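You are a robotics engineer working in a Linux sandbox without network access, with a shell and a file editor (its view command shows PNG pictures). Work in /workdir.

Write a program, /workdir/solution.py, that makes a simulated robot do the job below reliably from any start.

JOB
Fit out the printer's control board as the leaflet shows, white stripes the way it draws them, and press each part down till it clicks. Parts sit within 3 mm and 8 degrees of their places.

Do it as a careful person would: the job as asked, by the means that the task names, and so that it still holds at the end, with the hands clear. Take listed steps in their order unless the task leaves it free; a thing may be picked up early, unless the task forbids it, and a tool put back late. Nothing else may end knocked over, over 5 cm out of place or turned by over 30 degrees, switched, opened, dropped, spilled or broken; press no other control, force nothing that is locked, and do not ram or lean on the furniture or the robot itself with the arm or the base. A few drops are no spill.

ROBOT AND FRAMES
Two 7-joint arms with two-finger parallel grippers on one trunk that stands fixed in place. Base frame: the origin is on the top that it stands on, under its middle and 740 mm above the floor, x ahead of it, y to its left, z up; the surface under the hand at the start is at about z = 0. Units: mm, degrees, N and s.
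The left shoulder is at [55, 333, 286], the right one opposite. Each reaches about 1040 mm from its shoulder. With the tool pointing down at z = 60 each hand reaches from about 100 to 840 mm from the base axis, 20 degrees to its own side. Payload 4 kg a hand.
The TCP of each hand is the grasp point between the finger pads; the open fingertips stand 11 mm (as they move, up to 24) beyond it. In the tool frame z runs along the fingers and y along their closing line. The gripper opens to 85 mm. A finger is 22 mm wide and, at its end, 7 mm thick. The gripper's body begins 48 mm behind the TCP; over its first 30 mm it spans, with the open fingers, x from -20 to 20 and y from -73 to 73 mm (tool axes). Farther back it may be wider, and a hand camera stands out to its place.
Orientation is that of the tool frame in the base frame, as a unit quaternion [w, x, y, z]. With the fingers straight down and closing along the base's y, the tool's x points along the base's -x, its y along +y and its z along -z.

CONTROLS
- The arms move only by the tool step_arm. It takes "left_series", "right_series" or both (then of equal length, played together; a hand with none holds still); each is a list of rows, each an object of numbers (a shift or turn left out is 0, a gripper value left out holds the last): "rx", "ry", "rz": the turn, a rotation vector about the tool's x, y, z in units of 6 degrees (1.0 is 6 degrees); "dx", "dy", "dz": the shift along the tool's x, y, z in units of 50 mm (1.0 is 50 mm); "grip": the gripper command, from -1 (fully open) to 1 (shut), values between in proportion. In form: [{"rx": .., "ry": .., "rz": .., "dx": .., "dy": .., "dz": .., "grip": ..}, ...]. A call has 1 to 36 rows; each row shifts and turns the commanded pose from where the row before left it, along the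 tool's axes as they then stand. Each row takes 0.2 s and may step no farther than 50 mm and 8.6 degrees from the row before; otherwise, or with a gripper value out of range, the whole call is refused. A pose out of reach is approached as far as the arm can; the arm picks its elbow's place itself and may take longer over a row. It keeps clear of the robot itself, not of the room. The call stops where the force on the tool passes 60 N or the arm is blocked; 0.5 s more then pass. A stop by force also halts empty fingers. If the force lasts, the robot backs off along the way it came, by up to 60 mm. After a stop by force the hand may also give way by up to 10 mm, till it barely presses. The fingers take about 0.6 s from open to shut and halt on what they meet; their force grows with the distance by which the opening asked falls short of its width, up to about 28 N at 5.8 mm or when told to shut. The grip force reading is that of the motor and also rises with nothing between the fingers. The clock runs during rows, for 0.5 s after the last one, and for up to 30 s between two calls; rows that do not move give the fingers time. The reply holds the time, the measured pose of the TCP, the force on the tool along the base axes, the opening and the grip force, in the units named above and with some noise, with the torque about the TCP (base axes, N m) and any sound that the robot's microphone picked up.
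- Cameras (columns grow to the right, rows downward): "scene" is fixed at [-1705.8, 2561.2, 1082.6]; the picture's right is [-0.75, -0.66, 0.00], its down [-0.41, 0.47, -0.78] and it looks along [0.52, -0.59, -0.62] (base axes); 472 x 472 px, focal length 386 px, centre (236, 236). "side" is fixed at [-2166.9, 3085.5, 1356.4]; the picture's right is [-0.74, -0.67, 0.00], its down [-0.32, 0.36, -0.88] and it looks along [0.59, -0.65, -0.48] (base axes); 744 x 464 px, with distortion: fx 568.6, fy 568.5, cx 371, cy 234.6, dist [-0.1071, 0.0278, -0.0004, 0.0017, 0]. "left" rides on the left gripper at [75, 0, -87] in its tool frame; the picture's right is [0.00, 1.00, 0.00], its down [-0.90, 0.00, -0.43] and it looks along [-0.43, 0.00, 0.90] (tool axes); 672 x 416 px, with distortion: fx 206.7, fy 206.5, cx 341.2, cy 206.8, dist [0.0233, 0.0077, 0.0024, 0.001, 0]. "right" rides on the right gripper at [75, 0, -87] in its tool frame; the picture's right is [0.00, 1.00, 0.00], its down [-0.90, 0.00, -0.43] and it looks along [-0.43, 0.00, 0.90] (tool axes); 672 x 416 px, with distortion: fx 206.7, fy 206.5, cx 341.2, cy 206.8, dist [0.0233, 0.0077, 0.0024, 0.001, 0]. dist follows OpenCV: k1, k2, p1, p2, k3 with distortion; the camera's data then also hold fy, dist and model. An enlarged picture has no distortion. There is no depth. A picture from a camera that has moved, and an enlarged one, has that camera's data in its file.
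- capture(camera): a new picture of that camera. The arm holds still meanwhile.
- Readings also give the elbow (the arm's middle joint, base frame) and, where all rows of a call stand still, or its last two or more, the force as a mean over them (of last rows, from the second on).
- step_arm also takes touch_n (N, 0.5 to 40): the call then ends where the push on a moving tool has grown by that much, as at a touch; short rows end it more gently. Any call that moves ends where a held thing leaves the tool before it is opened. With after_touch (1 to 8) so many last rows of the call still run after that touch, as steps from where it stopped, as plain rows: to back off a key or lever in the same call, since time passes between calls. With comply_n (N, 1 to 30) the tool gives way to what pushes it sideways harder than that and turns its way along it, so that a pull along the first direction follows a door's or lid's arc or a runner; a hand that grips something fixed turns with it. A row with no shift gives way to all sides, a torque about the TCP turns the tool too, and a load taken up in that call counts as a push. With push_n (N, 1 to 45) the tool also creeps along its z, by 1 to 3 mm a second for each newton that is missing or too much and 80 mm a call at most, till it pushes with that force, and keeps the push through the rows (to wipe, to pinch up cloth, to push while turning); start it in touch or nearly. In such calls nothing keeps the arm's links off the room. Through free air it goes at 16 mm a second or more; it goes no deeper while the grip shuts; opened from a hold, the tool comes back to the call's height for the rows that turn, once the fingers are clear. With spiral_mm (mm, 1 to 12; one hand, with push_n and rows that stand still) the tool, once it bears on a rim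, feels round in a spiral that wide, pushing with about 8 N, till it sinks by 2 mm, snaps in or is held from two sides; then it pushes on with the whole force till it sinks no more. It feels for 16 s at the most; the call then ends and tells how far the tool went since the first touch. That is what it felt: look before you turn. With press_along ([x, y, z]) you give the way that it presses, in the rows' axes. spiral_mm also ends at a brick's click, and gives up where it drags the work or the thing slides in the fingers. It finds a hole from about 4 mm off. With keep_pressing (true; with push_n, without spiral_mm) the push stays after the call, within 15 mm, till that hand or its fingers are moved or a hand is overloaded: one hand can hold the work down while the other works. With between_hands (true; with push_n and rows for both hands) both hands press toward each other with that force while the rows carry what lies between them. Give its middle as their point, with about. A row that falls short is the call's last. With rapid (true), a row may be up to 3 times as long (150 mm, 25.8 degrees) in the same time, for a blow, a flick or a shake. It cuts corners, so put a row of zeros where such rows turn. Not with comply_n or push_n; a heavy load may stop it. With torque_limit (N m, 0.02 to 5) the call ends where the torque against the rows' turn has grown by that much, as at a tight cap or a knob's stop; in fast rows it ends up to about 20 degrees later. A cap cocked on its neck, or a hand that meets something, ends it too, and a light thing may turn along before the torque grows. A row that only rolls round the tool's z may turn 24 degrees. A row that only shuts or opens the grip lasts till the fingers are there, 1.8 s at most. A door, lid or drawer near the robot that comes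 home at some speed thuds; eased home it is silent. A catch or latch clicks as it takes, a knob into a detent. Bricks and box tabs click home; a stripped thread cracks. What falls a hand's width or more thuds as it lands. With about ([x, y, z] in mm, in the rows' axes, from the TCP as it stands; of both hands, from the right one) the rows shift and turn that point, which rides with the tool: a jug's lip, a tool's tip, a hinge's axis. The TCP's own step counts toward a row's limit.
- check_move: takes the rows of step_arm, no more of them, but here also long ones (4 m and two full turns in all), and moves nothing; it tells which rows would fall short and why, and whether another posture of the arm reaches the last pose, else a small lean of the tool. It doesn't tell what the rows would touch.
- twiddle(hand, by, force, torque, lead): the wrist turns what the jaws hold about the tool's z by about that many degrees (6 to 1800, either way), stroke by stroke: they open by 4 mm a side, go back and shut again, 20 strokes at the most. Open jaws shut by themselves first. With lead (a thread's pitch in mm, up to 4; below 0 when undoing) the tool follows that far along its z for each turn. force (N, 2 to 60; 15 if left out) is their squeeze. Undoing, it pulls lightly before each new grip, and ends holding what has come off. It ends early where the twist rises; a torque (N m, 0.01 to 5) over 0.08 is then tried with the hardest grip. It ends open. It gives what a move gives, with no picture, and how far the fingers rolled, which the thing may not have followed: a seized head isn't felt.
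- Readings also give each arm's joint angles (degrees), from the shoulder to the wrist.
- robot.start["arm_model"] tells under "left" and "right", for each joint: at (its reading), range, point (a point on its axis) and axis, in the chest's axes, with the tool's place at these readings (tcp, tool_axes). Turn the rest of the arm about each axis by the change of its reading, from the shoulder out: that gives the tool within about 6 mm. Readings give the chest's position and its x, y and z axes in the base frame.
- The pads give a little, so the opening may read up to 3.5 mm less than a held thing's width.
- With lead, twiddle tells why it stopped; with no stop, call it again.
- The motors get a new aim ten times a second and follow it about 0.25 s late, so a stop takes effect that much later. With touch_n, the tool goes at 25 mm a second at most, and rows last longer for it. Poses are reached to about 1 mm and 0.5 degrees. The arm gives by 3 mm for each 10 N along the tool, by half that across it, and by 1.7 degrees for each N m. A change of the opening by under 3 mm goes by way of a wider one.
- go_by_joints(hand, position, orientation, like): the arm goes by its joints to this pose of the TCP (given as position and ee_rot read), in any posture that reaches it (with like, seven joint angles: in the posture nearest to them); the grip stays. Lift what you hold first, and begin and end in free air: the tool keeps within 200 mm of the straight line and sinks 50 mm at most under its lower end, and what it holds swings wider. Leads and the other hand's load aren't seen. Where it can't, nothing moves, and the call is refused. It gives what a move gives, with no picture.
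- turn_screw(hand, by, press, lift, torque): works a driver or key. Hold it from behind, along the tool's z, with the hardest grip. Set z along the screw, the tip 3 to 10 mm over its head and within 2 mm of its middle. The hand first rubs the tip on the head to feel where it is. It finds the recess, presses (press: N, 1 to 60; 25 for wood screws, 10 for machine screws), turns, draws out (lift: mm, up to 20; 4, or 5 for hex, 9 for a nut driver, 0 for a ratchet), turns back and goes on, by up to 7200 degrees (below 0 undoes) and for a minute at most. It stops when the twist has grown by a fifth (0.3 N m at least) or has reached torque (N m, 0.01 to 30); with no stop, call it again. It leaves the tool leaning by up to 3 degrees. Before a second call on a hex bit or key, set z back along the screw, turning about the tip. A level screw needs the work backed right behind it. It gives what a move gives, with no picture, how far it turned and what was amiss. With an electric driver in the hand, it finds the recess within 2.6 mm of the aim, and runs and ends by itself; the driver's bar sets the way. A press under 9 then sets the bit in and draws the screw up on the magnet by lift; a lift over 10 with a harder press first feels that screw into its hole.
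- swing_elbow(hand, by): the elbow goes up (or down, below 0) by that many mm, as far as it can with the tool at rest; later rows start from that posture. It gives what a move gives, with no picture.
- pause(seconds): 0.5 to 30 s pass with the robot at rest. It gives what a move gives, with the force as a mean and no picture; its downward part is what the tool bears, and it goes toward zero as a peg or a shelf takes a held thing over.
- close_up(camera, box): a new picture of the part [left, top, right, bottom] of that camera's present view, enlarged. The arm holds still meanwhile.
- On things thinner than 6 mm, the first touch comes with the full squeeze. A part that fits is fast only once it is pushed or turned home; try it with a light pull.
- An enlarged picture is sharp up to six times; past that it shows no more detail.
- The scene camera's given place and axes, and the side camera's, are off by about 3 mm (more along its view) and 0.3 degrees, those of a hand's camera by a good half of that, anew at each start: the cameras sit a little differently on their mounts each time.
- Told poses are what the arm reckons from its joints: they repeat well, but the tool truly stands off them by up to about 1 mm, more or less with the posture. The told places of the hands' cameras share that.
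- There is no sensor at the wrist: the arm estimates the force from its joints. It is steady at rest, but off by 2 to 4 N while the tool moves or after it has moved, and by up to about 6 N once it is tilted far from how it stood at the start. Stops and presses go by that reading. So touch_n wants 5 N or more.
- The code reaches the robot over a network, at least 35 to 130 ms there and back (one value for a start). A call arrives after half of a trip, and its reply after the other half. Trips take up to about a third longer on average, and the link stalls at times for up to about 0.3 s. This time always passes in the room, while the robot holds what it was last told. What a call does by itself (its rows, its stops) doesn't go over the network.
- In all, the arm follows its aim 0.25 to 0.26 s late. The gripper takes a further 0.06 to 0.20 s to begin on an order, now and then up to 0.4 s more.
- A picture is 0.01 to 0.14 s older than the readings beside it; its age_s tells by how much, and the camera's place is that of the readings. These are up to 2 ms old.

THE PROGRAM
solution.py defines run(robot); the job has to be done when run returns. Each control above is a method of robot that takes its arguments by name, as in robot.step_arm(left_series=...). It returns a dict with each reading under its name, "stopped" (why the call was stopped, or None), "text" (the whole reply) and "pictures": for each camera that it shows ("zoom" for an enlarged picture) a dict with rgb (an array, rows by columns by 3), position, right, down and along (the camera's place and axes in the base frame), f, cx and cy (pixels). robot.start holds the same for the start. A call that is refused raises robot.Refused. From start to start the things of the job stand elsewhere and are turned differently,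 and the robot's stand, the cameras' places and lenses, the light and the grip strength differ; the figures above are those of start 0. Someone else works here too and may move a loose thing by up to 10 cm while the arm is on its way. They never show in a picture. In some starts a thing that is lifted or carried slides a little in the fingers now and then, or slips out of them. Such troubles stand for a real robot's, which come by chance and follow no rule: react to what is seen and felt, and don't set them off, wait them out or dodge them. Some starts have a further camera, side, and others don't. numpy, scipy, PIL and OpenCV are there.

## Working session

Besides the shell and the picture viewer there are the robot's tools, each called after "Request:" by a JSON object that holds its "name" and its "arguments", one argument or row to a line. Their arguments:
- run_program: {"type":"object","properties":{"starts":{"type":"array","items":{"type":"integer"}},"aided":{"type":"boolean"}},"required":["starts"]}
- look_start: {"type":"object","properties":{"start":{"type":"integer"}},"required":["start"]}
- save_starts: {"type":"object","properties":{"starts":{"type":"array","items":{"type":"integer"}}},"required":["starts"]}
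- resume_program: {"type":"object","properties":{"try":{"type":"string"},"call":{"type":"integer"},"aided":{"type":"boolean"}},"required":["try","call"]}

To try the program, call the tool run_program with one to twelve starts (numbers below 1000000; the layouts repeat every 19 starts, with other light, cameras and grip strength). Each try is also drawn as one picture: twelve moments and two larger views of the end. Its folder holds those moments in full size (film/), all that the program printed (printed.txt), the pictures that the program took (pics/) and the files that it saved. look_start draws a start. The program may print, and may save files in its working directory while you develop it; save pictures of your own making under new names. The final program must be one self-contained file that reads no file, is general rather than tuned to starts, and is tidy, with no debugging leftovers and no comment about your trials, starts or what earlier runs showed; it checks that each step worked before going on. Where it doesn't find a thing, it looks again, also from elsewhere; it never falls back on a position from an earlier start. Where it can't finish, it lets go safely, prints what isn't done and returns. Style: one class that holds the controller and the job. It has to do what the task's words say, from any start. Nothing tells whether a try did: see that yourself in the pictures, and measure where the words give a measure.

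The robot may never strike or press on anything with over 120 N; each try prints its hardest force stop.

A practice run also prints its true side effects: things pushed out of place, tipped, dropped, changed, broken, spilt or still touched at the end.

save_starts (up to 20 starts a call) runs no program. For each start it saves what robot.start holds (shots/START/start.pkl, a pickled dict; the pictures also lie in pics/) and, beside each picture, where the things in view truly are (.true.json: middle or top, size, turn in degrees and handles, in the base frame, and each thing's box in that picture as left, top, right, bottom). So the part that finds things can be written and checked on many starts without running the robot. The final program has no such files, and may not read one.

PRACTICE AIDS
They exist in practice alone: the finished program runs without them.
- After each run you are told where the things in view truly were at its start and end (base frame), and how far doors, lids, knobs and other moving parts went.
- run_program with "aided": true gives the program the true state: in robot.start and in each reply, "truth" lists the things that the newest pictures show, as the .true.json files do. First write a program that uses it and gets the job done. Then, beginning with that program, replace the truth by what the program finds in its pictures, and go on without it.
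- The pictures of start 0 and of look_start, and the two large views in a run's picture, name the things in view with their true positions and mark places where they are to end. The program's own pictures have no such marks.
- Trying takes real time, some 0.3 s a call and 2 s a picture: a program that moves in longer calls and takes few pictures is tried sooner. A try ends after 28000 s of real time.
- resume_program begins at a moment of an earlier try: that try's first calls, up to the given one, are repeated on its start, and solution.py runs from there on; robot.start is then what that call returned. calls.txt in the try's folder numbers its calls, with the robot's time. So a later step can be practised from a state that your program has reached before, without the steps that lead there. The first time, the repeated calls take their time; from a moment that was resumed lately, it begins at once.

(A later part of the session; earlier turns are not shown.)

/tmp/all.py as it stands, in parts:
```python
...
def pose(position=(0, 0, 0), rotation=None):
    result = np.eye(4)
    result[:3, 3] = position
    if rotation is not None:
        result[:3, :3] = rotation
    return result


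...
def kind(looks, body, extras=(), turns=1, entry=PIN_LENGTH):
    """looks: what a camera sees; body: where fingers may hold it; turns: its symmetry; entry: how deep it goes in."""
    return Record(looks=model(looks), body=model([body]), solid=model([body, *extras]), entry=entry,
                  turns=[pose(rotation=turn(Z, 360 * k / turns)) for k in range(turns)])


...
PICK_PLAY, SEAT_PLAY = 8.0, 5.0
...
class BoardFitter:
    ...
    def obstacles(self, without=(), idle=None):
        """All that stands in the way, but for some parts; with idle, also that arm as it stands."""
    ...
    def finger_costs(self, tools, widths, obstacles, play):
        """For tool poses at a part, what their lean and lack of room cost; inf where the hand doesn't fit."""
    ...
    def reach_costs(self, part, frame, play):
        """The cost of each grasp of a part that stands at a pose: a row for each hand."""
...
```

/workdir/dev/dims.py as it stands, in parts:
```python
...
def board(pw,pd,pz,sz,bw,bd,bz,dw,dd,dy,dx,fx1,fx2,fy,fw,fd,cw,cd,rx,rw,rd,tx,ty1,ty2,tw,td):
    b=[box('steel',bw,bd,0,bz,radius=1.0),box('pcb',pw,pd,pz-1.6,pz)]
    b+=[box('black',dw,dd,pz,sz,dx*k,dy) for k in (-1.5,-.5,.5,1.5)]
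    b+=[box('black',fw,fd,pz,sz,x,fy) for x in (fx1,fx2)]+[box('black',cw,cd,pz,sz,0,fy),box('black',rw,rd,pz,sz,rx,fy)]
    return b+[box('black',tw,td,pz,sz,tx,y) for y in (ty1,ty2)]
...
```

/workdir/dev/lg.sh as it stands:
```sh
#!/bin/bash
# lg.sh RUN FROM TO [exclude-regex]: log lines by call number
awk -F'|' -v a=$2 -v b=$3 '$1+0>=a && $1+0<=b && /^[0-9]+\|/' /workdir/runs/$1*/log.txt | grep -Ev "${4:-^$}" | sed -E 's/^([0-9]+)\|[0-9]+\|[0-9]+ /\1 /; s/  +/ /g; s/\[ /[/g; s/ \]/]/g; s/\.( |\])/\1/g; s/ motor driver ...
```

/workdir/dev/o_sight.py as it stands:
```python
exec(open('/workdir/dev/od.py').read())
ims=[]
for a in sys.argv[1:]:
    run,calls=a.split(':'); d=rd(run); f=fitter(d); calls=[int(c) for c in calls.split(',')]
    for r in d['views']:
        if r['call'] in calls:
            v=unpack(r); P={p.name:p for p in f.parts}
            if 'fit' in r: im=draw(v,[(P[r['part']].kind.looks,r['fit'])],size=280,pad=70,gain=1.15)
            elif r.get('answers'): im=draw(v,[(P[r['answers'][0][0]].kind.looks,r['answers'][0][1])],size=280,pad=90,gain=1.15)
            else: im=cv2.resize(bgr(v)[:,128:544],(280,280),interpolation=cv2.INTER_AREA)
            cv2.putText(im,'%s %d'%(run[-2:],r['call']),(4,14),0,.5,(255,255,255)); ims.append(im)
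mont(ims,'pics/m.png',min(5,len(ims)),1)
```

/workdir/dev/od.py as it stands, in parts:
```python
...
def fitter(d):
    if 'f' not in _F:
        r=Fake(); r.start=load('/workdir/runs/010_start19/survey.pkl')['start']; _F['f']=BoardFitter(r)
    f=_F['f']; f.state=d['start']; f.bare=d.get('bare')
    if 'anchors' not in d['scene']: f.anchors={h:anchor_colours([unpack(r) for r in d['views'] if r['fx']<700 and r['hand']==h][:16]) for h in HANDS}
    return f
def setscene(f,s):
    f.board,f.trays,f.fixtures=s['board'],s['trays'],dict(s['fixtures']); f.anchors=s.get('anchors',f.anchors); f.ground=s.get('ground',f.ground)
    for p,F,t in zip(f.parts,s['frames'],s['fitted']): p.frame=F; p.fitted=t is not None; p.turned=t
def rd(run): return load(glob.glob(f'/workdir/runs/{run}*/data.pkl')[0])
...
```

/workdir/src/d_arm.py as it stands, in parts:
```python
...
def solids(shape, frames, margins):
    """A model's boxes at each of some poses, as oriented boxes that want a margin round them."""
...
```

```bash
cd /workdir && W=150 dev/lg.sh 019_start59 288 520 | grep -E 'identify' | grep -E '\[4[0-9][0-9] [3-8][0-9] ' ; W=150 dev/lg.sh 019_start59 0 150 | grep -E 'identify' | grep -E '\[5[0-9][0-9] 4[0-9][0-9] '; W=150 dev/lg.sh 019_start59 286 292;  W=150 dev/lg.sh 019_start59 505 515; W=150 dev/lg.sh 019_start61 887 940 'slide True' | head -20; cat src/o_survey.py
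```

```text
373 identify [434 56 6] nothing
507 identify right [436 58 6] redD c[437.4 57.3 22.2] up[-0.88 -0.01 -0.48] yaw-179 m 0.86 s 1.00 | other None | alt 0.86
509 identify right [437 57 23] redD c[438.4 57 24.2] up[0.14 -0.15 -0.98] yaw-2 m 0.62 s 0.74 | other None | alt 0.61
511 identify right [437 57 23] redD c[438.4 57.1 24.1] up[0.15 -0.15 -0.98] yaw-2 m 0.62 s 0.74 | other None | alt 0.62
513 identify right [437 57 23] redD c[438.6 56.9 24.2] up[0.15 -0.15 -0.98] yaw-2 m 0.63 s 0.75 | other None | alt 0.61
111 identify [562 438 6] nothing
287 ! go_by_joints stopped (left hand): the held thing left the tool; the commanded pose is now the measured one ['heard: thud']
287 travel FAILED left [393 97 104] z[0 0 -1] x[0.01 1 0] from [34 17 1 99 0 64 -116] (28s)
290 identify [400 108 30] nothing
290 travel FAILED left [420 745 430] z[0 0 -1] x[0 -1 0] from [24 25 0 117 -20 35 -98]
507 identify right [436 58 6] redD c[437.4 57.3 22.2] up[-0.88 -0.01 -0.48] yaw-179 m 0.86 s 1.00 | other None | alt 0.86
507 survey missing [] (291s)
507 plan redD None
509 identify right [437 57 23] redD c[438.4 57 24.2] up[0.14 -0.15 -0.98] yaw-2 m 0.62 s 0.74 | other None | alt 0.61
511 identify right [437 57 23] redD c[438.4 57.1 24.1] up[0.15 -0.15 -0.98] yaw-2 m 0.62 s 0.74 | other None | alt 0.62
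513 identify right [437 57 23] redD c[438.6 56.9 24.2] up[0.15 -0.15 -0.98] yaw-2 m 0.63 s 0.75 | other None | alt 0.61
513 look_again redD False (21s)
513 NOT FITTED redD
515 END ['redD', 'orangeD', 'purpleS', 'greenS', 'redS', 'orangeS', 'CPU', 'yellow relay', 'blue fuse', 'red fuse', 'greyP', 'greenP', 'pale fan bridg
887 sight d[-0.5 0.2 -0.1] [-0.2 -0.6 -2.2] f0.59 c0.84
889 sight d[0.5 0.6 -0.6] [-0.9 -5 0.3] f0.55 c0.87
891 set_gap gap 0.0 force 28 F[-0.3 0.5 -2.6]
895 identify left [398 -210 16] blue fuse c[391.5 -218.5 7.2] up[1 0 0] yaw-44 m 0.93 s 0.98 | other None | alt 0.74
895 look_again blue fuse True
895 plan blue fuse None
897 identify left [391 -218 7] blue fuse c[391.3 -218.5 7.4] up[1 0 0] yaw-94 m 0.91 s 0.99 | other None | alt 0.77
897 look_again blue fuse True
897 plan blue fuse None
899 identify left [391 -219 7] blue fuse c[391.3 -218.4 7.8] up[1 0 0] yaw-95 m 0.90 s 0.97 | other None | alt 0.74
899 look_again blue fuse True
899 plan blue fuse None
901 identify left [391 -218 8] blue fuse c[391.4 -218.4 7.7] up[1 0 0] yaw-92 m 0.90 s 0.96 | other None | alt 0.75
901 look_again blue fuse True
901 plan blue fuse None
903 identify left [391 -218 8] blue fuse c[391.4 -218.4 7.7] up[-1 0 0] yaw87 m 0.90 s 0.97 | other None | alt 0.75
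903 look_again blue fuse True
903 plan blue fuse None
905 identify left [391 -218 8] blue fuse c[391.9 -218.7 6.8] up[-1 0.01 0.03] yaw-14 m 0.91 s 0.98 | other None | alt 0.76
905 look_again blue fuse True

    def explain(self, view, without=()):
        """Adds to a view how well the known scene, but for some parts, explains each pixel."""
        view.tones = tones_of(view, self.anchors[view.hand])
        view.usual = share(view.tones, 'bench')
        for shape, frame in self.trays + ([] if self.board is None else [(self.board_model(), self.board)]):
            for paint in set(shape.paints):
                covered = silhouette(view, shape, frame, 1.5, np.array(shape.paints) == paint)
                view.usual = np.maximum(view.usual, covered * share(view.tones, paint))
        view.occluders = [(finger_model(view.gap), view.tool)]
        view.occluders += [(self.fixtures[name].shape, pose()) for name in ('columns', 'mast')]
        others, load = [part for part in self.parts if part.frame is not None and part not in without], self.held[view.hand]
        view.occluders += [(part.kind.solid, part.frame) for part in others if not part.fitted]
        if load and load.part not in without:
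            view.occluders.append((load.part.kind.solid, view.tool @ load.hold))
        for shape, frame in view.occluders:
            view.usual[silhouette(view, shape, frame, 1.0)] = np.nan
        view.occluders += [(part.kind.solid, part.frame) for part in others if part.fitted]
        view.ground = cv2.warpPerspective(self.ground.astype(np.uint8), plan_to_picture(view, 0), view.usual.shape[::-1]) > 0
        return view

    def tall_things(self):
        return [(thing.shape, thing.frame) for name, thing in self.fixtures.items() if name in ('columns', 'mast', 'tall')]

    def views_of(self, views, point, margin):
        """The views that show a point."""
        return [view for view in views if inside(view, project(view, point), margin)
                and not hidden(view, point[None], self.tall_things())[0]]

    def board_model(self):
        """The board with the parts fitted so far."""
        boxes = list(BOARD.boxes)
        for part in self.parts:
            for paint, low, high, radius in part.kind.looks.boxes if part.fitted else ():
                ends = carry(part.seat @ part.turned, [low, high])
                if high[2] > 0:
                    boxes.append((paint_of(paint, part.colour), ends.min(0), ends.max(0), radius))
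        return model(boxes)

    def place_board(self, frame):
        self.board = frame
        for part in self.parts:
            if part.fitted:
                part.frame = frame @ part.seat @ part.turned

    def find_flat(self, views, shape, colour=''):
        """The pose of a big thing that stands flat on the bench, or None."""
        found = [(1.0, None)]
        for frame, match in locate(views, shape, colour):
            frame, support = refine(self.views_of(views, frame[:3, 3], -100), shape, frame, (6, 6, 0.5, 0.2, 0.2, 4), (7, 5, 3, 2))
            found.append((match + support + 0.1 if support > 0.25 else 0, frame))
        return max(found, key=lambda one: one[0])[1]

    def overviews(self):
        """Pictures of the whole bench from above; each time from slightly other places."""
        views, (x, shift) = [], SURVEY_SHIFTS[self.surveys % len(SURVEY_SHIFTS)]
        self.surveys += 1
        for hand in (self.working, OTHER[self.working]) if self.anchors else HANDS[::-1]:
            self.use(hand)
            first = len(views)
            for y, yaw in SURVEY_STATIONS[hand]:
                if any(self.travel(hand, pose((x, y + shift + 75 * np.sign(yaw), z), turn(Z, yaw) @ DOWN)) for z in (430, 380, 320)):
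                    if self.gap(hand) < WIDE_OPEN - 3:
                        self.set_gap(hand, WIDE_OPEN)
                    if hand not in self.anchors and len(views) == first:
                        self.calibrate(hand)
                    views += [self.zoom(hand, (left, top, left + 220, top + 136)) for left in (131, 331) for top in (0, 112)]
            self.anchors.setdefault(hand, anchor_colours(views[first:]))
        return views

    def read_bench(self, views):
        """Finds the board, the trays and all else that stands on the bench, and forgets parts that have gone."""
        for view in views:
            self.explain(view, self.parts)
        board = self.find_flat(views, self.board_model())
        if board is not None:
            self.place_board(board)
        self.trays = [(shape, frame) for shape in TRAYS for frame in [self.find_flat(views, shape)] if frame is not None]
        for part in self.parts:
            if part.kind_name == 'fan bridge' and not part.fitted:
                part.frame = self.find_flat(views, part.kind.looks, part.colour)
            elif part.frame is not None and not part.fitted:
                if max((paint_match(view, part.kind.looks, part.frame, part.colour)[0]
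                        for view in self.views_of(views, part.frame[:3, 3], 15)), default=0) < -0.1:
                    part.frame = None
        for view in views:
            self.explain(view)

        def strange_at(height):
            return np.fmin.reduce([plan_of(view, 1 - view.usual, height) for view in views])

        self.places, strange = np.stack(np.meshgrid(PLAN_X, PLAN_Y, 6.0), -1)[:, :, 0], strange_at(6)
        for shape, frame in self.scenery():
            floor, rim = (PCB_TOP, 8) if shape is BOARD else (4, 0)
            within = (abs(carry(inverse(frame), self.places)[..., :2]) < shape.size[:2] / 2 - rim).all(-1)
            strange[within] = np.fmax.reduce([strange_at(floor + lift)[within] for lift in (3, 9, 16)])
            self.places[within, 2] = floor + 8
        bare = np.nan_to_num(np.fmax.reduce([plan_of(view, share(view.tones, 'bench'), 0) for view in views]))
        top, wall = bench_outline(bare > 0.5)
        unknown = np.where(np.isnan(strange), (PLAN_X > 450) & (PLAN_Y < -400)[:, None], strange > 0.45) & top
        big = opened(ndimage.binary_fill_holes(ndimage.binary_closing(opened(unknown, 5), iterations=2)), 56)
        self.fixtures.pop('unseen', None)
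        self.fixtures['wall'] = fixture([box('', 200, 4000, 0, 1200, 100, 1000)], 8.0, wall)
        heights = big_heights(big, (strange_at(90) > 0.45) & top, self.board)
        self.fixtures['tall'] = fixture(boxes_over(heights), 2.0)
        self.ground = top & ~ndimage.binary_dilation(heights > 0)
        self.blobs = unknown & self.ground
        self.bare = self.ground & np.isfinite(strange)
        self.mark_clutter()

    def mark_clutter(self):
        """Takes the known parts out of the plan of unexplained blobs, and keeps clear of the rest."""
        for part in self.parts:
            if part.frame is not None:
                near = abs(carry(inverse(part.frame), self.places[self.blobs]) - part.kind.solid.middle)
                self.blobs[self.blobs] = (near > part.kind.solid.size / 2 + 7).any(-1)
        clutter = opened(self.blobs, 5) & (self.places[..., 2] < PCB_TOP)
        heights = np.maximum.reduce([14 * clutter, 24 * opened(clutter, 12), 60 * opened(clutter, 28), 110 * opened(clutter, 44)])
        self.fixtures['clutter'] = fixture(boxes_over(heights), 0.5)

    def suspects(self):
        """The blobs that may be parts: the place of each, and how unlike a part it is."""
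        density = cv2.GaussianBlur(self.blobs.astype(np.float32), (0, 0), 5 / CELL)
        patches = ndimage.label(self.blobs)[0]
        sizes, found = np.append(0, np.bincount(patches.ravel())[1:]) * CELL ** 2, []
        while density.max() > 0.2:
            row, column = np.unravel_index(density.argmax(), density.shape)
            size = sizes[patches[max(0, row - 3):row + 4, max(0, column - 3):column + 4]].max()
            found.append(Record(point=self.places[row, column], doubt=(size > 1500) + 4 * max(0, 0.5 - density.max())
                                + 1.5 * self.litter[row, column]))
            cv2.circle(density, (int(column), int(row)), int(22 / CELL), 0, -1)
        return found

    def survey(self):
        """Looks the bench over, and then closely at its blobs till every part is found."""
        self.read_bench(self.overviews())
        spots, last = self.suspects(), np.array([400, 1000, 0]) if self.lost_at is None else self.lost_at
        for _ in range(8 + 2 * sum(part.frame is None for part in self.parts)):
            missing = [part for part in self.parts if part.frame is None]
            spots = [spot for spot in spots if self.blobs[np.linalg.norm(self.places - spot.point, axis=2) < 7].any()]
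            if not missing or not spots:
                break
            spots.sort(key=lambda spot: np.linalg.norm(spot.point - last) + 1500 * spot.doubt
                       + 1500 * any(np.linalg.norm(spot.point - other) < 15 for other in self.no_parts))
            last = spots.pop(0).point
            if self.examine(last, missing):
                self.mark_clutter()
            else:
                self.no_parts.append(last)
        if all(part.frame is not None for part in self.parts):
            self.litter = ndimage.maximum_filter(self.blobs & (self.places[..., 2] < PCB_TOP), 5)

    # -------------------------------------------------------------- looking closely

    def go_and_see(self, point, eyes, distance):
        """Brings a hand's camera to where it sees a point well, and from another side than these eyes did."""
        axes = [turn(Z, yaw) @ DOWN @ turn(Y, lean) for yaw in range(0, 360, 30) for lean in (-12, 10, 30, 50)]
        tools = np.array([pose(point - rotation @ (10, 0, distance + more), rotation) for more in (0, 50) for rotation in axes])
        sights = (tools @ self.mount['left'])[:, :3, 3] - point
        costs = abs(np.degrees(np.arccos(unit(sights)[:, 2])) - 32) / 12 + np.linalg.norm(sights, axis=1) / 30
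        for eye in eyes:
            costs += 6 * (unit(sights) @ unit(eye - point) > 0.8)
        for shape, frame in self.tall_things() + self.scenery() + [
                (part.kind.solid, part.frame) for part in self.parts if part.frame is not None]:
            costs += 3 * (cast(shape, carry(inverse(frame), point + 20 * unit(sights)), sights @ frame[:3, :3])[0] < 1)
        choices = []
        for hand in HANDS:
            options, awkward = postures(self.arms[hand], tools)
            awkward += abs(options - self.joints(hand)).max(2) / 80
            best = options[np.arange(len(tools)), awkward.argmin(1)]
            room = clearance(self.arm_bodies(hand, best, self.gap(hand)), self.obstacles())
            choices += [(cost, hand, k) for k, cost in enumerate(costs + awkward.min(1) + 2 * (hand != self.working))
                        if room[k] > 5 and np.isfinite(cost)]
        for _, hand, k in sorted(choices)[:4]:
            self.use(hand)
            if self.travel(hand, tools[k]):
                return hand
        return None

    def settle(self, kind, frame, eye, span):
        """Slides a part's pose along the line of sight till it rests on what is under it."""
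        ray = unit(carry(frame, kind.looks.middle) - eye)
        frames = np.array([shifted(frame, ray * step) for step in np.arange(-span, span, 0.2)])
        under = [solids(shape, place, 0.0) for shape, place in self.scenery() + [(self.fixtures['bench'].shape, pose())]]
        under += [solids(other.kind.solid, other.frame, 0.0) for other in self.parts if other.fitted]
        room = clearance(solids(kind.solid, frames, 0.0), together(under), 1.0)
        sunk = np.argmax(np.append(room, -9) < -2)
        free = np.flatnonzero(room[:sunk] > 0)
        return frames[max(free.max(initial=0), sunk - 14)] if 0 < sunk < len(frames) else frame

    def identify(self, view, point, parts):
        """Which of some parts lies near a point in a view, and how: all answers, the best first."""
        eye, blob, pixel = view.pose[:3, 3], blob_near(view, point), pixel_size(view, point)
        if not blob.any():
            return []
        if blob.sum() * pixel ** 2 < 1.5 * max(np.sort(part.kind.looks.size)[1:].prod() for part in parts):
            ray = rays_through(view, ndimage.center_of_mass(blob)[::-1])
            point = eye + ray * (point[2] - eye[2]) / ray[2]
        unexplained = evidence(1.0, view.usual[blob]).sum() * pixel ** 2
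        shown = {paint: (evidence(share(view.tones[blob], paint), view.usual[blob]) > 0.5).sum() * pixel ** 2
                 for paint in {'black', *(part.colour for part in self.parts)}}
        guesses, answers = [], []
        for name, kind in KINDS.items():
            rivals = sorted((part for part in self.parts if part.kind is kind and (part in parts or not part.sure)),
                            key=lambda part: -shown[part.colour])
            if not any(part in parts for part in rivals):
                continue
            sure = all(shown[rivals[0].colour] > 2 * shown[other.colour] + 3 for other in rivals[1:])
            part = next(part for part in rivals if sure or part in parts)
            if shown[part.colour] + shown['black'] * ('black' in kind.looks.paints) > 15:
                guesses += [Record(part=part, frame=frame, merit=speaking, sure=sure)
                            for frame, speaking in likely_poses(view, point, kind, part.colour, 6)]

        cut_off = blob[[0, -1]].any() or blob[:, [0, -1]].any()

        def looks_right(guess, frame):
            return sum(paint_match(view, guess.part.kind.looks, frame, guess.part.colour, unexplained))

        def answer(guess, frame, reach, flat=False):
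            kind = guess.part.kind
            freedom = (3, 3, 0.7, 0.3, 0.3, 8) if flat else (3, 3, 3, 8, 8, 8)
            frame, support = refine([view], kind.looks, self.settle(kind, frame, eye, 25), freedom,
                                    np.geomspace(reach, 0.4, 5), view.occluders + self.scenery())
            colours, shades = paint_match(view, kind.looks, frame, guess.part.colour, unexplained)
            merit = (support + colours) / 2 - 0.06 * cut_off
            answers.append(Record(part=guess.part, frame=frame, sure=guess.sure, support=support, colours=colours, even=shades,
                                  merit=merit, rank=merit + 0.4 * shades + 0.03 * flat))
            answers.sort(key=lambda one: -one.rank)

        guesses.sort(key=lambda guess: -guess.merit)
        for guess in guesses[:8]:
            if guess.merit > 0.7 * guesses[0].merit:
                answer(guess, guess.frame, 2.5)
        for _ in range(3):
            if not answers or answers[0].merit < 0.45:
                break
            best, kind = answers[0], answers[0].part.kind
            for flat, frame in ((True, laid_flat(kind, best.frame)), (False, best.frame)):
                for other in sorted(look_alikes(kind, frame), key=lambda other: -looks_right(best, other))[:4 if flat else 2]:
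                    answer(best, other, 1.5, flat)
            for axis in (X, -X, Y, -Y):
                middle = carry(best.frame, kind.body.middle)
                answer(best, pose(middle, turn(axis, 12)) @ shifted(best.frame, -middle), 1.5)
            if answers[0].rank < best.rank + 0.04:
                break
        return answers

    def examine(self, point, parts):
        """Looks closely at a place, from several sides if need be. Tells whether one of some parts lies there."""
        eyes, size = [], max(70, min(1.5 * part.kind.looks.size.max() for part in parts))
        for attempt in range(3):
            hand = self.go_and_see(point, eyes, size + 20)
            if hand is None:
                return False
            view = self.explain(self.look_at(hand, point + size * (CORNERS - 0.5) * (1, 1, 0.3)), parts)
            eyes.append(view.pose[:3, 3])
            answers = self.identify(view, point, parts)
            if not answers or answers[0].merit < 0.45:
                return False
            best = answers[0]
            if best.merit > (0.72, 0.68, 0.64)[attempt] and (best.sure or attempt):
                if best.part not in parts:
                    twin = next(part for part in parts if part.kind is best.part.kind)
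                    twin.frame, twin.sure = best.part.frame, False
                best.part.frame, best.part.sure = self.settle(best.part.kind, best.frame, eyes[-1], 5), best.sure
                return True
        return False
```

```bash
cd /workdir && OMP_NUM_THREADS=1 python3 dev/o_sight.py 019_start61:808,810,863,880,895 019_start59:111,373,507,509,513
```

```text
(no output)
```

View /workdir/pics/m.png

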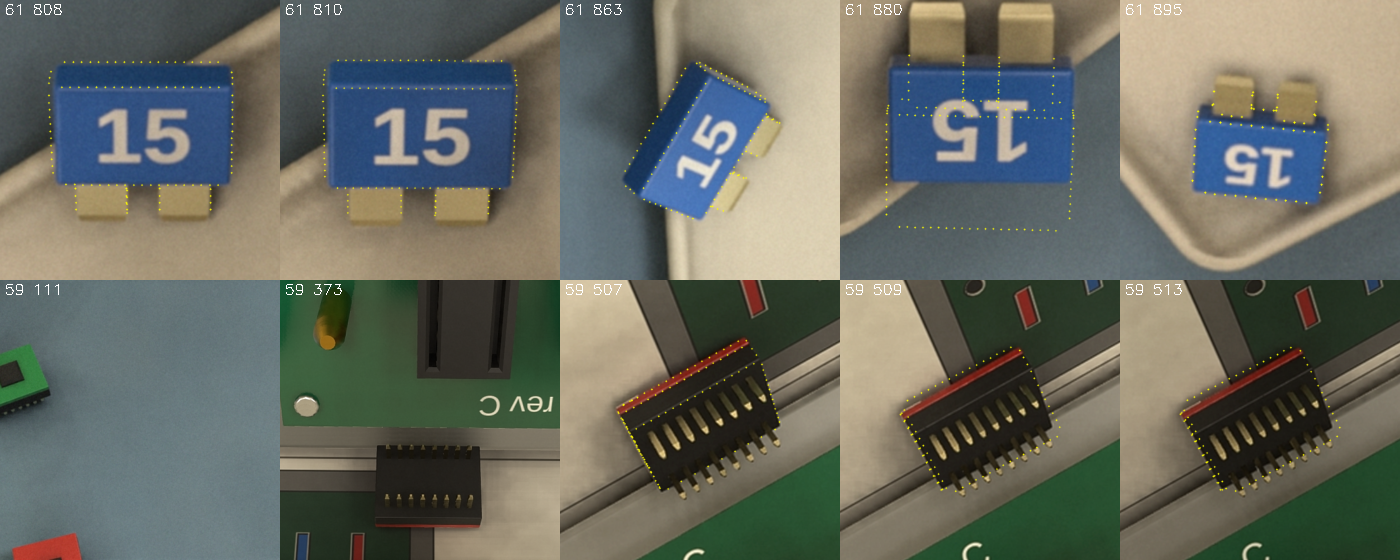

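```bash
cd /workdir && sed -n 1,45p src/d_arm.py; cat > dev/o_fuse.py <<'E'
exec(open('/workdir/dev/od.py').read())
d=rd('019_start58'); f=fitter(d); setscene(f,d['scene'])
P={p.name:p for p in f.parts}; red,blue=P['red fuse'],P['blue fuse']
W=red.kind.grasps; lean=np.degrees(np.arctan2(np.hypot(W.tools[:,0,2],W.tools[:,1,2]),-W.tools[:,2,2])).round()
bench=solids(f.fixtures['bench'].shape,pose(),0.0)
flat=np.min([f.finger_costs(r@W.tools,W.widths,bench,PICK_PLAY) for r,_ in red.kind.rests],0)
print('rests',len(red.kind.rests))
for other_fitted in (True,False):
  for a,b in ((red,blue),(blue,red)):
    b.fitted=other_fitted; b.frame=f.board@b.seat if other_fitted else None; a.frame=None; a.fitted=False
    ob=f.obstacles()
    for k,same in enumerate(a.kind.turns[:1]):
        T=f.board@a.seat@same@W.tools
        c=f.finger_costs(T,W.widths,ob,SEAT_PLAY)
        tot=c+flat+W.costs
        for L in (30,45,60):
          for sx in (-1,1):
            m=np.isfinite(tot)&(lean==L)&(np.sign(-W.tools[:,0,2])==sx)
            if m.any(): i=np.flatnonzero(m)[tot[m].argmin()]; print(a.name,'other fitted',other_fitted,'lean',L,'hand towards x',sx,m.sum(),'best %.1f seat %.1f flat %.1f grasp %.1f'%(tot[i],c[i],flat[i],W.costs[i]),'arm',f.reach_costs(a,f.board@a.seat,SEAT_PLAY)[:,m].min(1))
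E
OMP_NUM_THREADS=1 python3 dev/o_fuse.py
```

```text
# ------------------------------------------------------------------ arms and collisions

DOWN = np.diag([-1.0, 1.0, -1.0])
SWIVELS = (0, -25, 25, -50, 50)
PAD_WIDTH, PAD_LENGTH = 22.0, 37.5


def fingertip(gap):
    """How far the fingertips stand beyond the TCP at an opening."""
    return 24.3 - 57.15 + math.sqrt(57.15 ** 2 - (gap / 2 - 5.5) ** 2)


def hand_model(gap, play=0.0):
    """The gripper with its camera and wrist, in the tool frame, as it opens from gap by play."""
    tip, half, more = fingertip(gap), gap / 2 + play / 4, play / 2
    boxes = [box('hand', 40, 88, -100, -48), box('hand', 76, 76, -150, -100), box('hand', 26, 32, -122, -84, x=-44),
             box('hand', 36, 28, -118, -83, x=80), box('hand', 30, 90, -165, -130, x=53), box('hand', 92, 92, -355, -150)]
    for side in (-1, 1):
        boxes += [box('pad', PAD_WIDTH, 7 + more, tip - PAD_LENGTH, tip, y=side * (half + 3.5)),
                  box('pad', 16, 6.5 + more, tip - PAD_LENGTH, tip - 6, y=side * (half + 10.25)),
                  box('finger', 30, 32 + more, tip - 56, tip - PAD_LENGTH, y=side * (half + 16)),
                  box('finger', 40, 56, tip - 102, tip - 56, y=side * (41 + gap / 12))]
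    return model(boxes)


def finger_model(gap):
    """What the hand's own camera sees of it."""
    return model([one for one in hand_model(gap).boxes if one[0] != 'hand'])


def joint_frames(points, axes, angles):
    """For rows of joint angles, the motion of each link from where it is with all joints at zero."""
    angles = np.atleast_2d(angles)
    frames, frame = [], np.eye(4)
    for point, axis, column in zip(points, axes, angles.T):
        step = np.tile(np.eye(4), (len(angles), 1, 1))
        step[:, :3, :3] = Rotation.from_rotvec(np.outer(column, axis), degrees=True).as_matrix()
        step[:, :3, 3] = point - step[:, :3, :3] @ point
        frame = frame @ step
        frames.append(frame)
    return frames


def read_arm(start, hand):
rests 4
red fuse other fitted False lean 30 hand towards x 1 4 best 8.2 seat 0.3 flat 1.6 grasp 6.3 arm [0.32 0.54]
red fuse other fitted False lean 45 hand towards x 1 6 best 10.4 seat 1.1 flat 0.9 grasp 8.5 arm [0.73 1.2 ]
blue fuse other fitted False lean 30 hand towards x -1 4 best 8.6 seat 0.3 flat 1.6 grasp 6.7 arm [0.56 0.31]
blue fuse other fitted False lean 45 hand towards x -1 2 best 11.3 seat 1.0 flat 0.9 grasp 9.3 arm [1.45  inf]
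```

```bash
cd /workdir && grep -E 'identify|survey|FITTED' runs/019_start57/log.txt | awk '{print $1,$2}' | head -40 | tr '\n' ';'; echo; sed -n 1,200p src/c_fit.py
```

```text
52|73|788 identify;54|83|803 identify;56|91|817 identify;58|103|835 identify;60|118|853 identify;62|130|873 identify;64|143|892 identify;67|158|910 identify;69|163|919 identify;71|168|929 identify;73|176|941 identify;75|184|954 identify;77|190|963 identify;79|196|972 identify;79|196|976 survey;125|287|1112 FITTED;148|325|1164 FITTED;171|355|1208 FITTED;194|397|1264 FITTED;217|455|1336 FITTED;240|492|1389 FITTED;263|532|1445 FITTED;277|575|1505 identify;323|690|1675 identify;323|690|1679 survey;347|760|1781 FITTED;372|806|1852 FITTED;396|860|1936 FITTED;485|1067|2211 FITTED;488|1080|2230 identify;490|1089|2244 identify;492|1096|2256 identify;494|1103|2269 identify;496|1114|2286 identify;498|1129|2313 identify;500|1144|2332 identify;502|1154|2348 identify;504|1163|2363 identify;506|1170|2378 identify;508|1181|2392 identify;

# ------------------------------------------------------------------ pictures
# A view holds a picture, its camera's pose (x right, y down, z along) and its lens.

def project(view, points):
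    local = (np.asarray(points, float) - view.pose[:3, 3]) @ view.pose[:3, :3]
    depth = np.maximum(local[..., 2], 1.0)
    x, y = local[..., 0] / depth, local[..., 1] / depth
    if view.dist is not None:
        k1, k2, p1, p2, k3 = view.dist
        r2 = np.minimum(x * x + y * y, 6.0)
        radial = 1 + r2 * (k1 + r2 * (k2 + r2 * k3))
        x, y = (x * radial + 2 * p1 * x * y + p2 * (r2 + 2 * x * x),
                y * radial + p1 * (r2 + 2 * y * y) + 2 * p2 * x * y)
    return np.stack([view.cx + view.fx * x, view.cy + view.fy * y], -1)


def rays_through(view, pixels):
    pixels = np.asarray(pixels, float)
    local = np.stack([(pixels[..., 0] - view.cx) / view.fx, (pixels[..., 1] - view.cy) / view.fy,
                      np.ones(pixels.shape[:-1])], -1)
    return unit(local @ view.pose[:3, :3].T)


def pixel_size(view, point):
    return np.linalg.norm(point - view.pose[:3, 3]) / view.fx


def inside(view, pixels, margin=0.0):
    rows, columns = view.rgb.shape[:2]
    return ((pixels >= margin) & (pixels <= (columns - 1 - margin, rows - 1 - margin))).all(-1)


def sample(image, pixels):
    """Bilinear samples of an image at a two-dimensional array of pixel positions."""
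    pixels = pixels.astype(np.float32)
    return cv2.remap(image, pixels[..., 0], pixels[..., 1], cv2.INTER_LINEAR, borderMode=cv2.BORDER_REPLICATE)


def hidden(view, points, occluders):
    """Which points lie behind one of the (model, pose) pairs."""
    result = np.zeros(len(points), bool)
    for shape, frame in occluders:
        back = inverse(frame)
        eye = carry(back, view.pose[:3, 3])
        result |= cast(shape, eye, carry(back, points) - eye)[0] < 1
    return result


def visible_edges(view, shape, frame, occluders=()):
    """Points on the edges of a model that a view shows, with the face on either side of each."""
    eye = carry(inverse(frame), view.pose[:3, 3])
    pixel = pixel_size(view, carry(frame, shape.middle))
    owner, axis, corner = np.nonzero((shape.radii >= 0)[:, None, None] & ~CORNERS.T)
    radius, along = shape.radii[owner, None], np.eye(3)[axis]
    outward = np.where(CORNERS[corner], 1.0, -1.0) * (1 - along)
    middles = (shape.low + shape.high)[owner] / 2 + outward * ((shape.high - shape.low)[owner] / 2 - radius)
    lengths = (shape.high - shape.low)[owner, axis] - 2 * radius[:, 0] - 5 * pixel
    facing = ((eye - middles) * outward > 0).sum(1)
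    tangent = np.cross(along, eye - middles)
    middles += radius * unit(np.where(facing[:, None] == 1, tangent * np.sign((tangent * outward).sum(1))[:, None], outward))
    counts = np.clip(lengths / (6 * pixel), 1, 24).astype(int) * ((facing > 0) & (lengths > 0))
    edge = np.repeat(np.arange(len(counts)), counts)
    steps = ((np.arange(len(edge)) - (np.cumsum(counts) - counts)[edge] + 0.5) / counts[edge] - 0.5) * lengths[edge]
    points, along, owner = middles[edge] + steps[:, None] * along[edge], along[edge], owner[edge]
    rays = points - eye
    reach = np.linalg.norm(rays, axis=1)
    across = np.cross(along, unit(rays))
    keep = (np.linalg.norm(across, axis=1) > 0.25) & inside(view, project(view, carry(frame, points)), 4)
    across = unit(across)
    slack = shape.radii[owner]
    distance, which, _ = cast(shape, eye, unit(rays))
    keep &= (distance > reach - 0.3) | (which == owner)
    sides = []
    for sign in (-1, 1):
        beside = points + sign * across * (0.7 * pixel + 0.6 * slack)[:, None]
        distance, which, face = cast(shape, eye, unit(beside - eye))
        sides.append(np.where(np.isfinite(distance), 6 * which + face, -1))
        keep &= ~hidden(view, carry(frame, points + sign * across * 5 * pixel), occluders)
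    paints = np.array(shape.paints + ('',))
    alike = paints[sides[0] // 6] == paints[sides[1] // 6]
    keep &= ~(alike & (sides[0] % 6 == sides[1] % 6))
    return Record(points=points[keep], across=across[keep], sides=np.array(sides).T[keep],
                  weight=np.where(alike, 0.3, 1.0)[keep], pixel=pixel)


def face_colours(view, shape, frame, occluders=()):
    """The median colour that the view has on each face of a model and those like it; NaN where none is seen."""
    outline = project(view, carry(frame, shape.corners))
    rows, columns = view.rgb.shape[:2]
    low = np.clip(outline.min(0), 0, (columns - 2, rows - 2))
    high = np.clip(outline.max(0), low + 1, (columns - 1, rows - 1))
    grid = np.stack(np.meshgrid(*np.linspace(low, high, 44).T), -1)
    rays = rays_through(view, grid).reshape(-1, 3)
    distance, which, face = cast(shape, carry(inverse(frame), view.pose[:3, 3]), rays @ frame[:3, :3])
    seen = np.isfinite(distance)
    seen[seen] = ~hidden(view, view.pose[:3, 3] + rays[seen] * distance[seen, None], occluders)
    colours = sample(view.rgb, grid).reshape(-1, 3)[seen]
    faces = (6 * which + face)[seen]
    alike = (6 * np.unique(shape.paints, return_inverse=True)[1][:, None] + np.arange(6)).ravel()
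    planes = np.stack([shape.low, shape.high], -1).ravel().round(1)
    table = np.full((len(alike) + 1, 3), np.nan)
    for groups, enough in ((alike, 1), (alike * 1000 + planes, 12)):
        for group, count in zip(*np.unique(groups[faces], return_counts=True)):
            if count >= enough:
                table[:-1][groups == group] = np.median(colours[groups[faces] == group], 0)
    return table


def match_edges(view, shape, frame, reach, occluders=()):
    """For each visible edge point, the picture's edge within reach (mm) across it."""
    edges = visible_edges(view, shape, frame, occluders)
    if len(edges.points) < 4:
        return None
    start = project(view, carry(frame, edges.points))
    normal = unit(project(view, carry(frame, edges.points + 0.1 * edges.across)) - start)
    span = max(3, round(reach / edges.pixel))
    steps = np.arange(-span - 3, span + 4)
    line = start[:, None] + steps[:, None] * normal[:, None]
    tangent = (normal[:, ::-1] * (1, -1))[:, None]
    profile = sum(sample(view.rgb, line + k * tangent) for k in (-1.5, 0, 1.5)) / 3
    slope = ndimage.gaussian_filter1d(profile, 1.0, axis=1, order=1, mode='nearest')
    colours = face_colours(view, shape, frame, occluders)[edges.sides]
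    colours = np.where(np.isnan(colours), profile[:, [0, -1]], colours)
    expected = unit(colours[:, 1] - colours[:, 0])
    strength = np.maximum(np.einsum('nkc,nc->nk', slope, expected), 0)
    peak = (strength >= np.roll(strength, 1, 1)) & (strength > np.roll(strength, -1, 1)) & (abs(steps) <= span)
    best = (peak * np.sqrt(strength) * np.exp(-0.7 * (steps / span) ** 2)).argmax(1).clip(1, len(steps) - 2)
    each = np.arange(len(best))
    before, at, after = (strength[each, best + k] for k in (-1, 0, 1))
    offset = steps[best] + np.clip((before - after) / (2 * np.minimum(before - 2 * at + after, -1e-6)), -1, 1)
    edges.normal, edges.view = normal, view
    edges.target = (start * normal).sum(1) + offset
    edges.found = peak[each, best] * np.clip(at / 4.0, 0, 1)
    return edges


def edge_errors(edges, frame):
    return (project(edges.view, carry(frame, edges.points)) * edges.normal).sum(1) - edges.target


def refine(views, shape, frame, freedom=(30, 30, 30, 30, 30, 30), reaches=(1.5, 1.0, 0.6, 0.4), occluders=()):
    """Fits a model's pose to the edges in the views.

    freedom is how far the pose may be off: mm along and degrees about the base axes.
    Returns the pose and the share of the model's edges that the pictures bear out.
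    """
    centre = carry(frame, shape.middle)
    about = carry(frame, shape.middle + (shape.size + 4) * (np.array(list(np.ndindex(7, 7, 3))) / (6, 6, 2) - 0.5))
    occluders = [one for one in occluders if any(hidden(view, about, [one]).any() for view in views)]

    def moved(step):
        rotation = Rotation.from_rotvec(step[3:], degrees=True).as_matrix()
        return pose(centre + step[:3] - rotation @ centre, rotation) @ frame

    step, support, prior = np.zeros(6), 0.0, 1 / np.square(freedom)
    for reach in reaches:
        found = [match_edges(view, shape, moved(step), reach, occluders) for view in views]
        found = [edges for edges in found if edges is not None]
        if not found:
            return frame, 0.0

        def errors(step):
            return np.concatenate([edge_errors(edges, moved(step)) for edges in found])

        wanted = np.concatenate([edges.weight for edges in found])
        weight = wanted * np.concatenate([edges.found for edges in found])
        pixel = np.concatenate([np.full(len(edges.weight), edges.pixel) for edges in found])
        error = errors(step)
        jacobian = np.stack([(errors(step + 0.01 * d) - error) / 0.01 for d in np.eye(6)], 1)
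        change = np.zeros(6)
        for scale in (0.6, 0.4, 0.3, 0.2, 0.2):
            spread = np.maximum(scale * reach / pixel, 0.6)
            trust = 0.15 * weight / (1 + ((error + jacobian @ change) / spread) ** 2)
            change = -np.linalg.solve(jacobian.T @ (trust[:, None] * jacobian) + np.diag(prior),
                                      jacobian.T @ (trust * error) + prior * step)
        step += change
        support = weight @ (abs(errors(step)) < np.maximum(1.3, 0.25 / pixel)) / wanted.sum()
    return moved(step), float(support)


def firmness(view, shape, frame, occluders=()):
    """The share of a model's edges that a view bears out, in the picture's direction in which that share is least."""
    edges = match_edges(view, shape, frame, 0.6, occluders)
    if edges is None:
        return 0.0
    good = edges.found * (abs(edge_errors(edges, frame)) < max(1.3, 0.25 / edges.pixel))
    directions = np.array([turn(Z, way)[:2, 0] for way in range(0, 180, 15)])
    weights = np.sqrt(edges.weight)[:, None] * (edges.normal @ directions.T) ** 4
    return float((good @ weights / (weights.sum(0) + 0.3)).min())


def line_support(view, lines, blur):
    """How strong the picture's edge is along each line; lines is an array (..., 2, 3) of end points."""
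    ends = project(view, lines).reshape(-1, 2, 2)
    spots = ends[:, :1] + np.linspace(0, 1, 8)[:, None] * (ends[:, 1:] - ends[:, :1])
    normal = blur * unit((ends[:, 1:] - ends[:, :1])[..., ::-1] * (1, -1))
    image = cv2.GaussianBlur(view.rgb, (0, 0), blur)
    step = (sample(image, spots + normal) - sample(image, spots - normal)) * inside(view, spots)[..., None]
    return np.sqrt(np.linalg.norm(step.mean(1), axis=1)).reshape(lines.shape[:-2])
```

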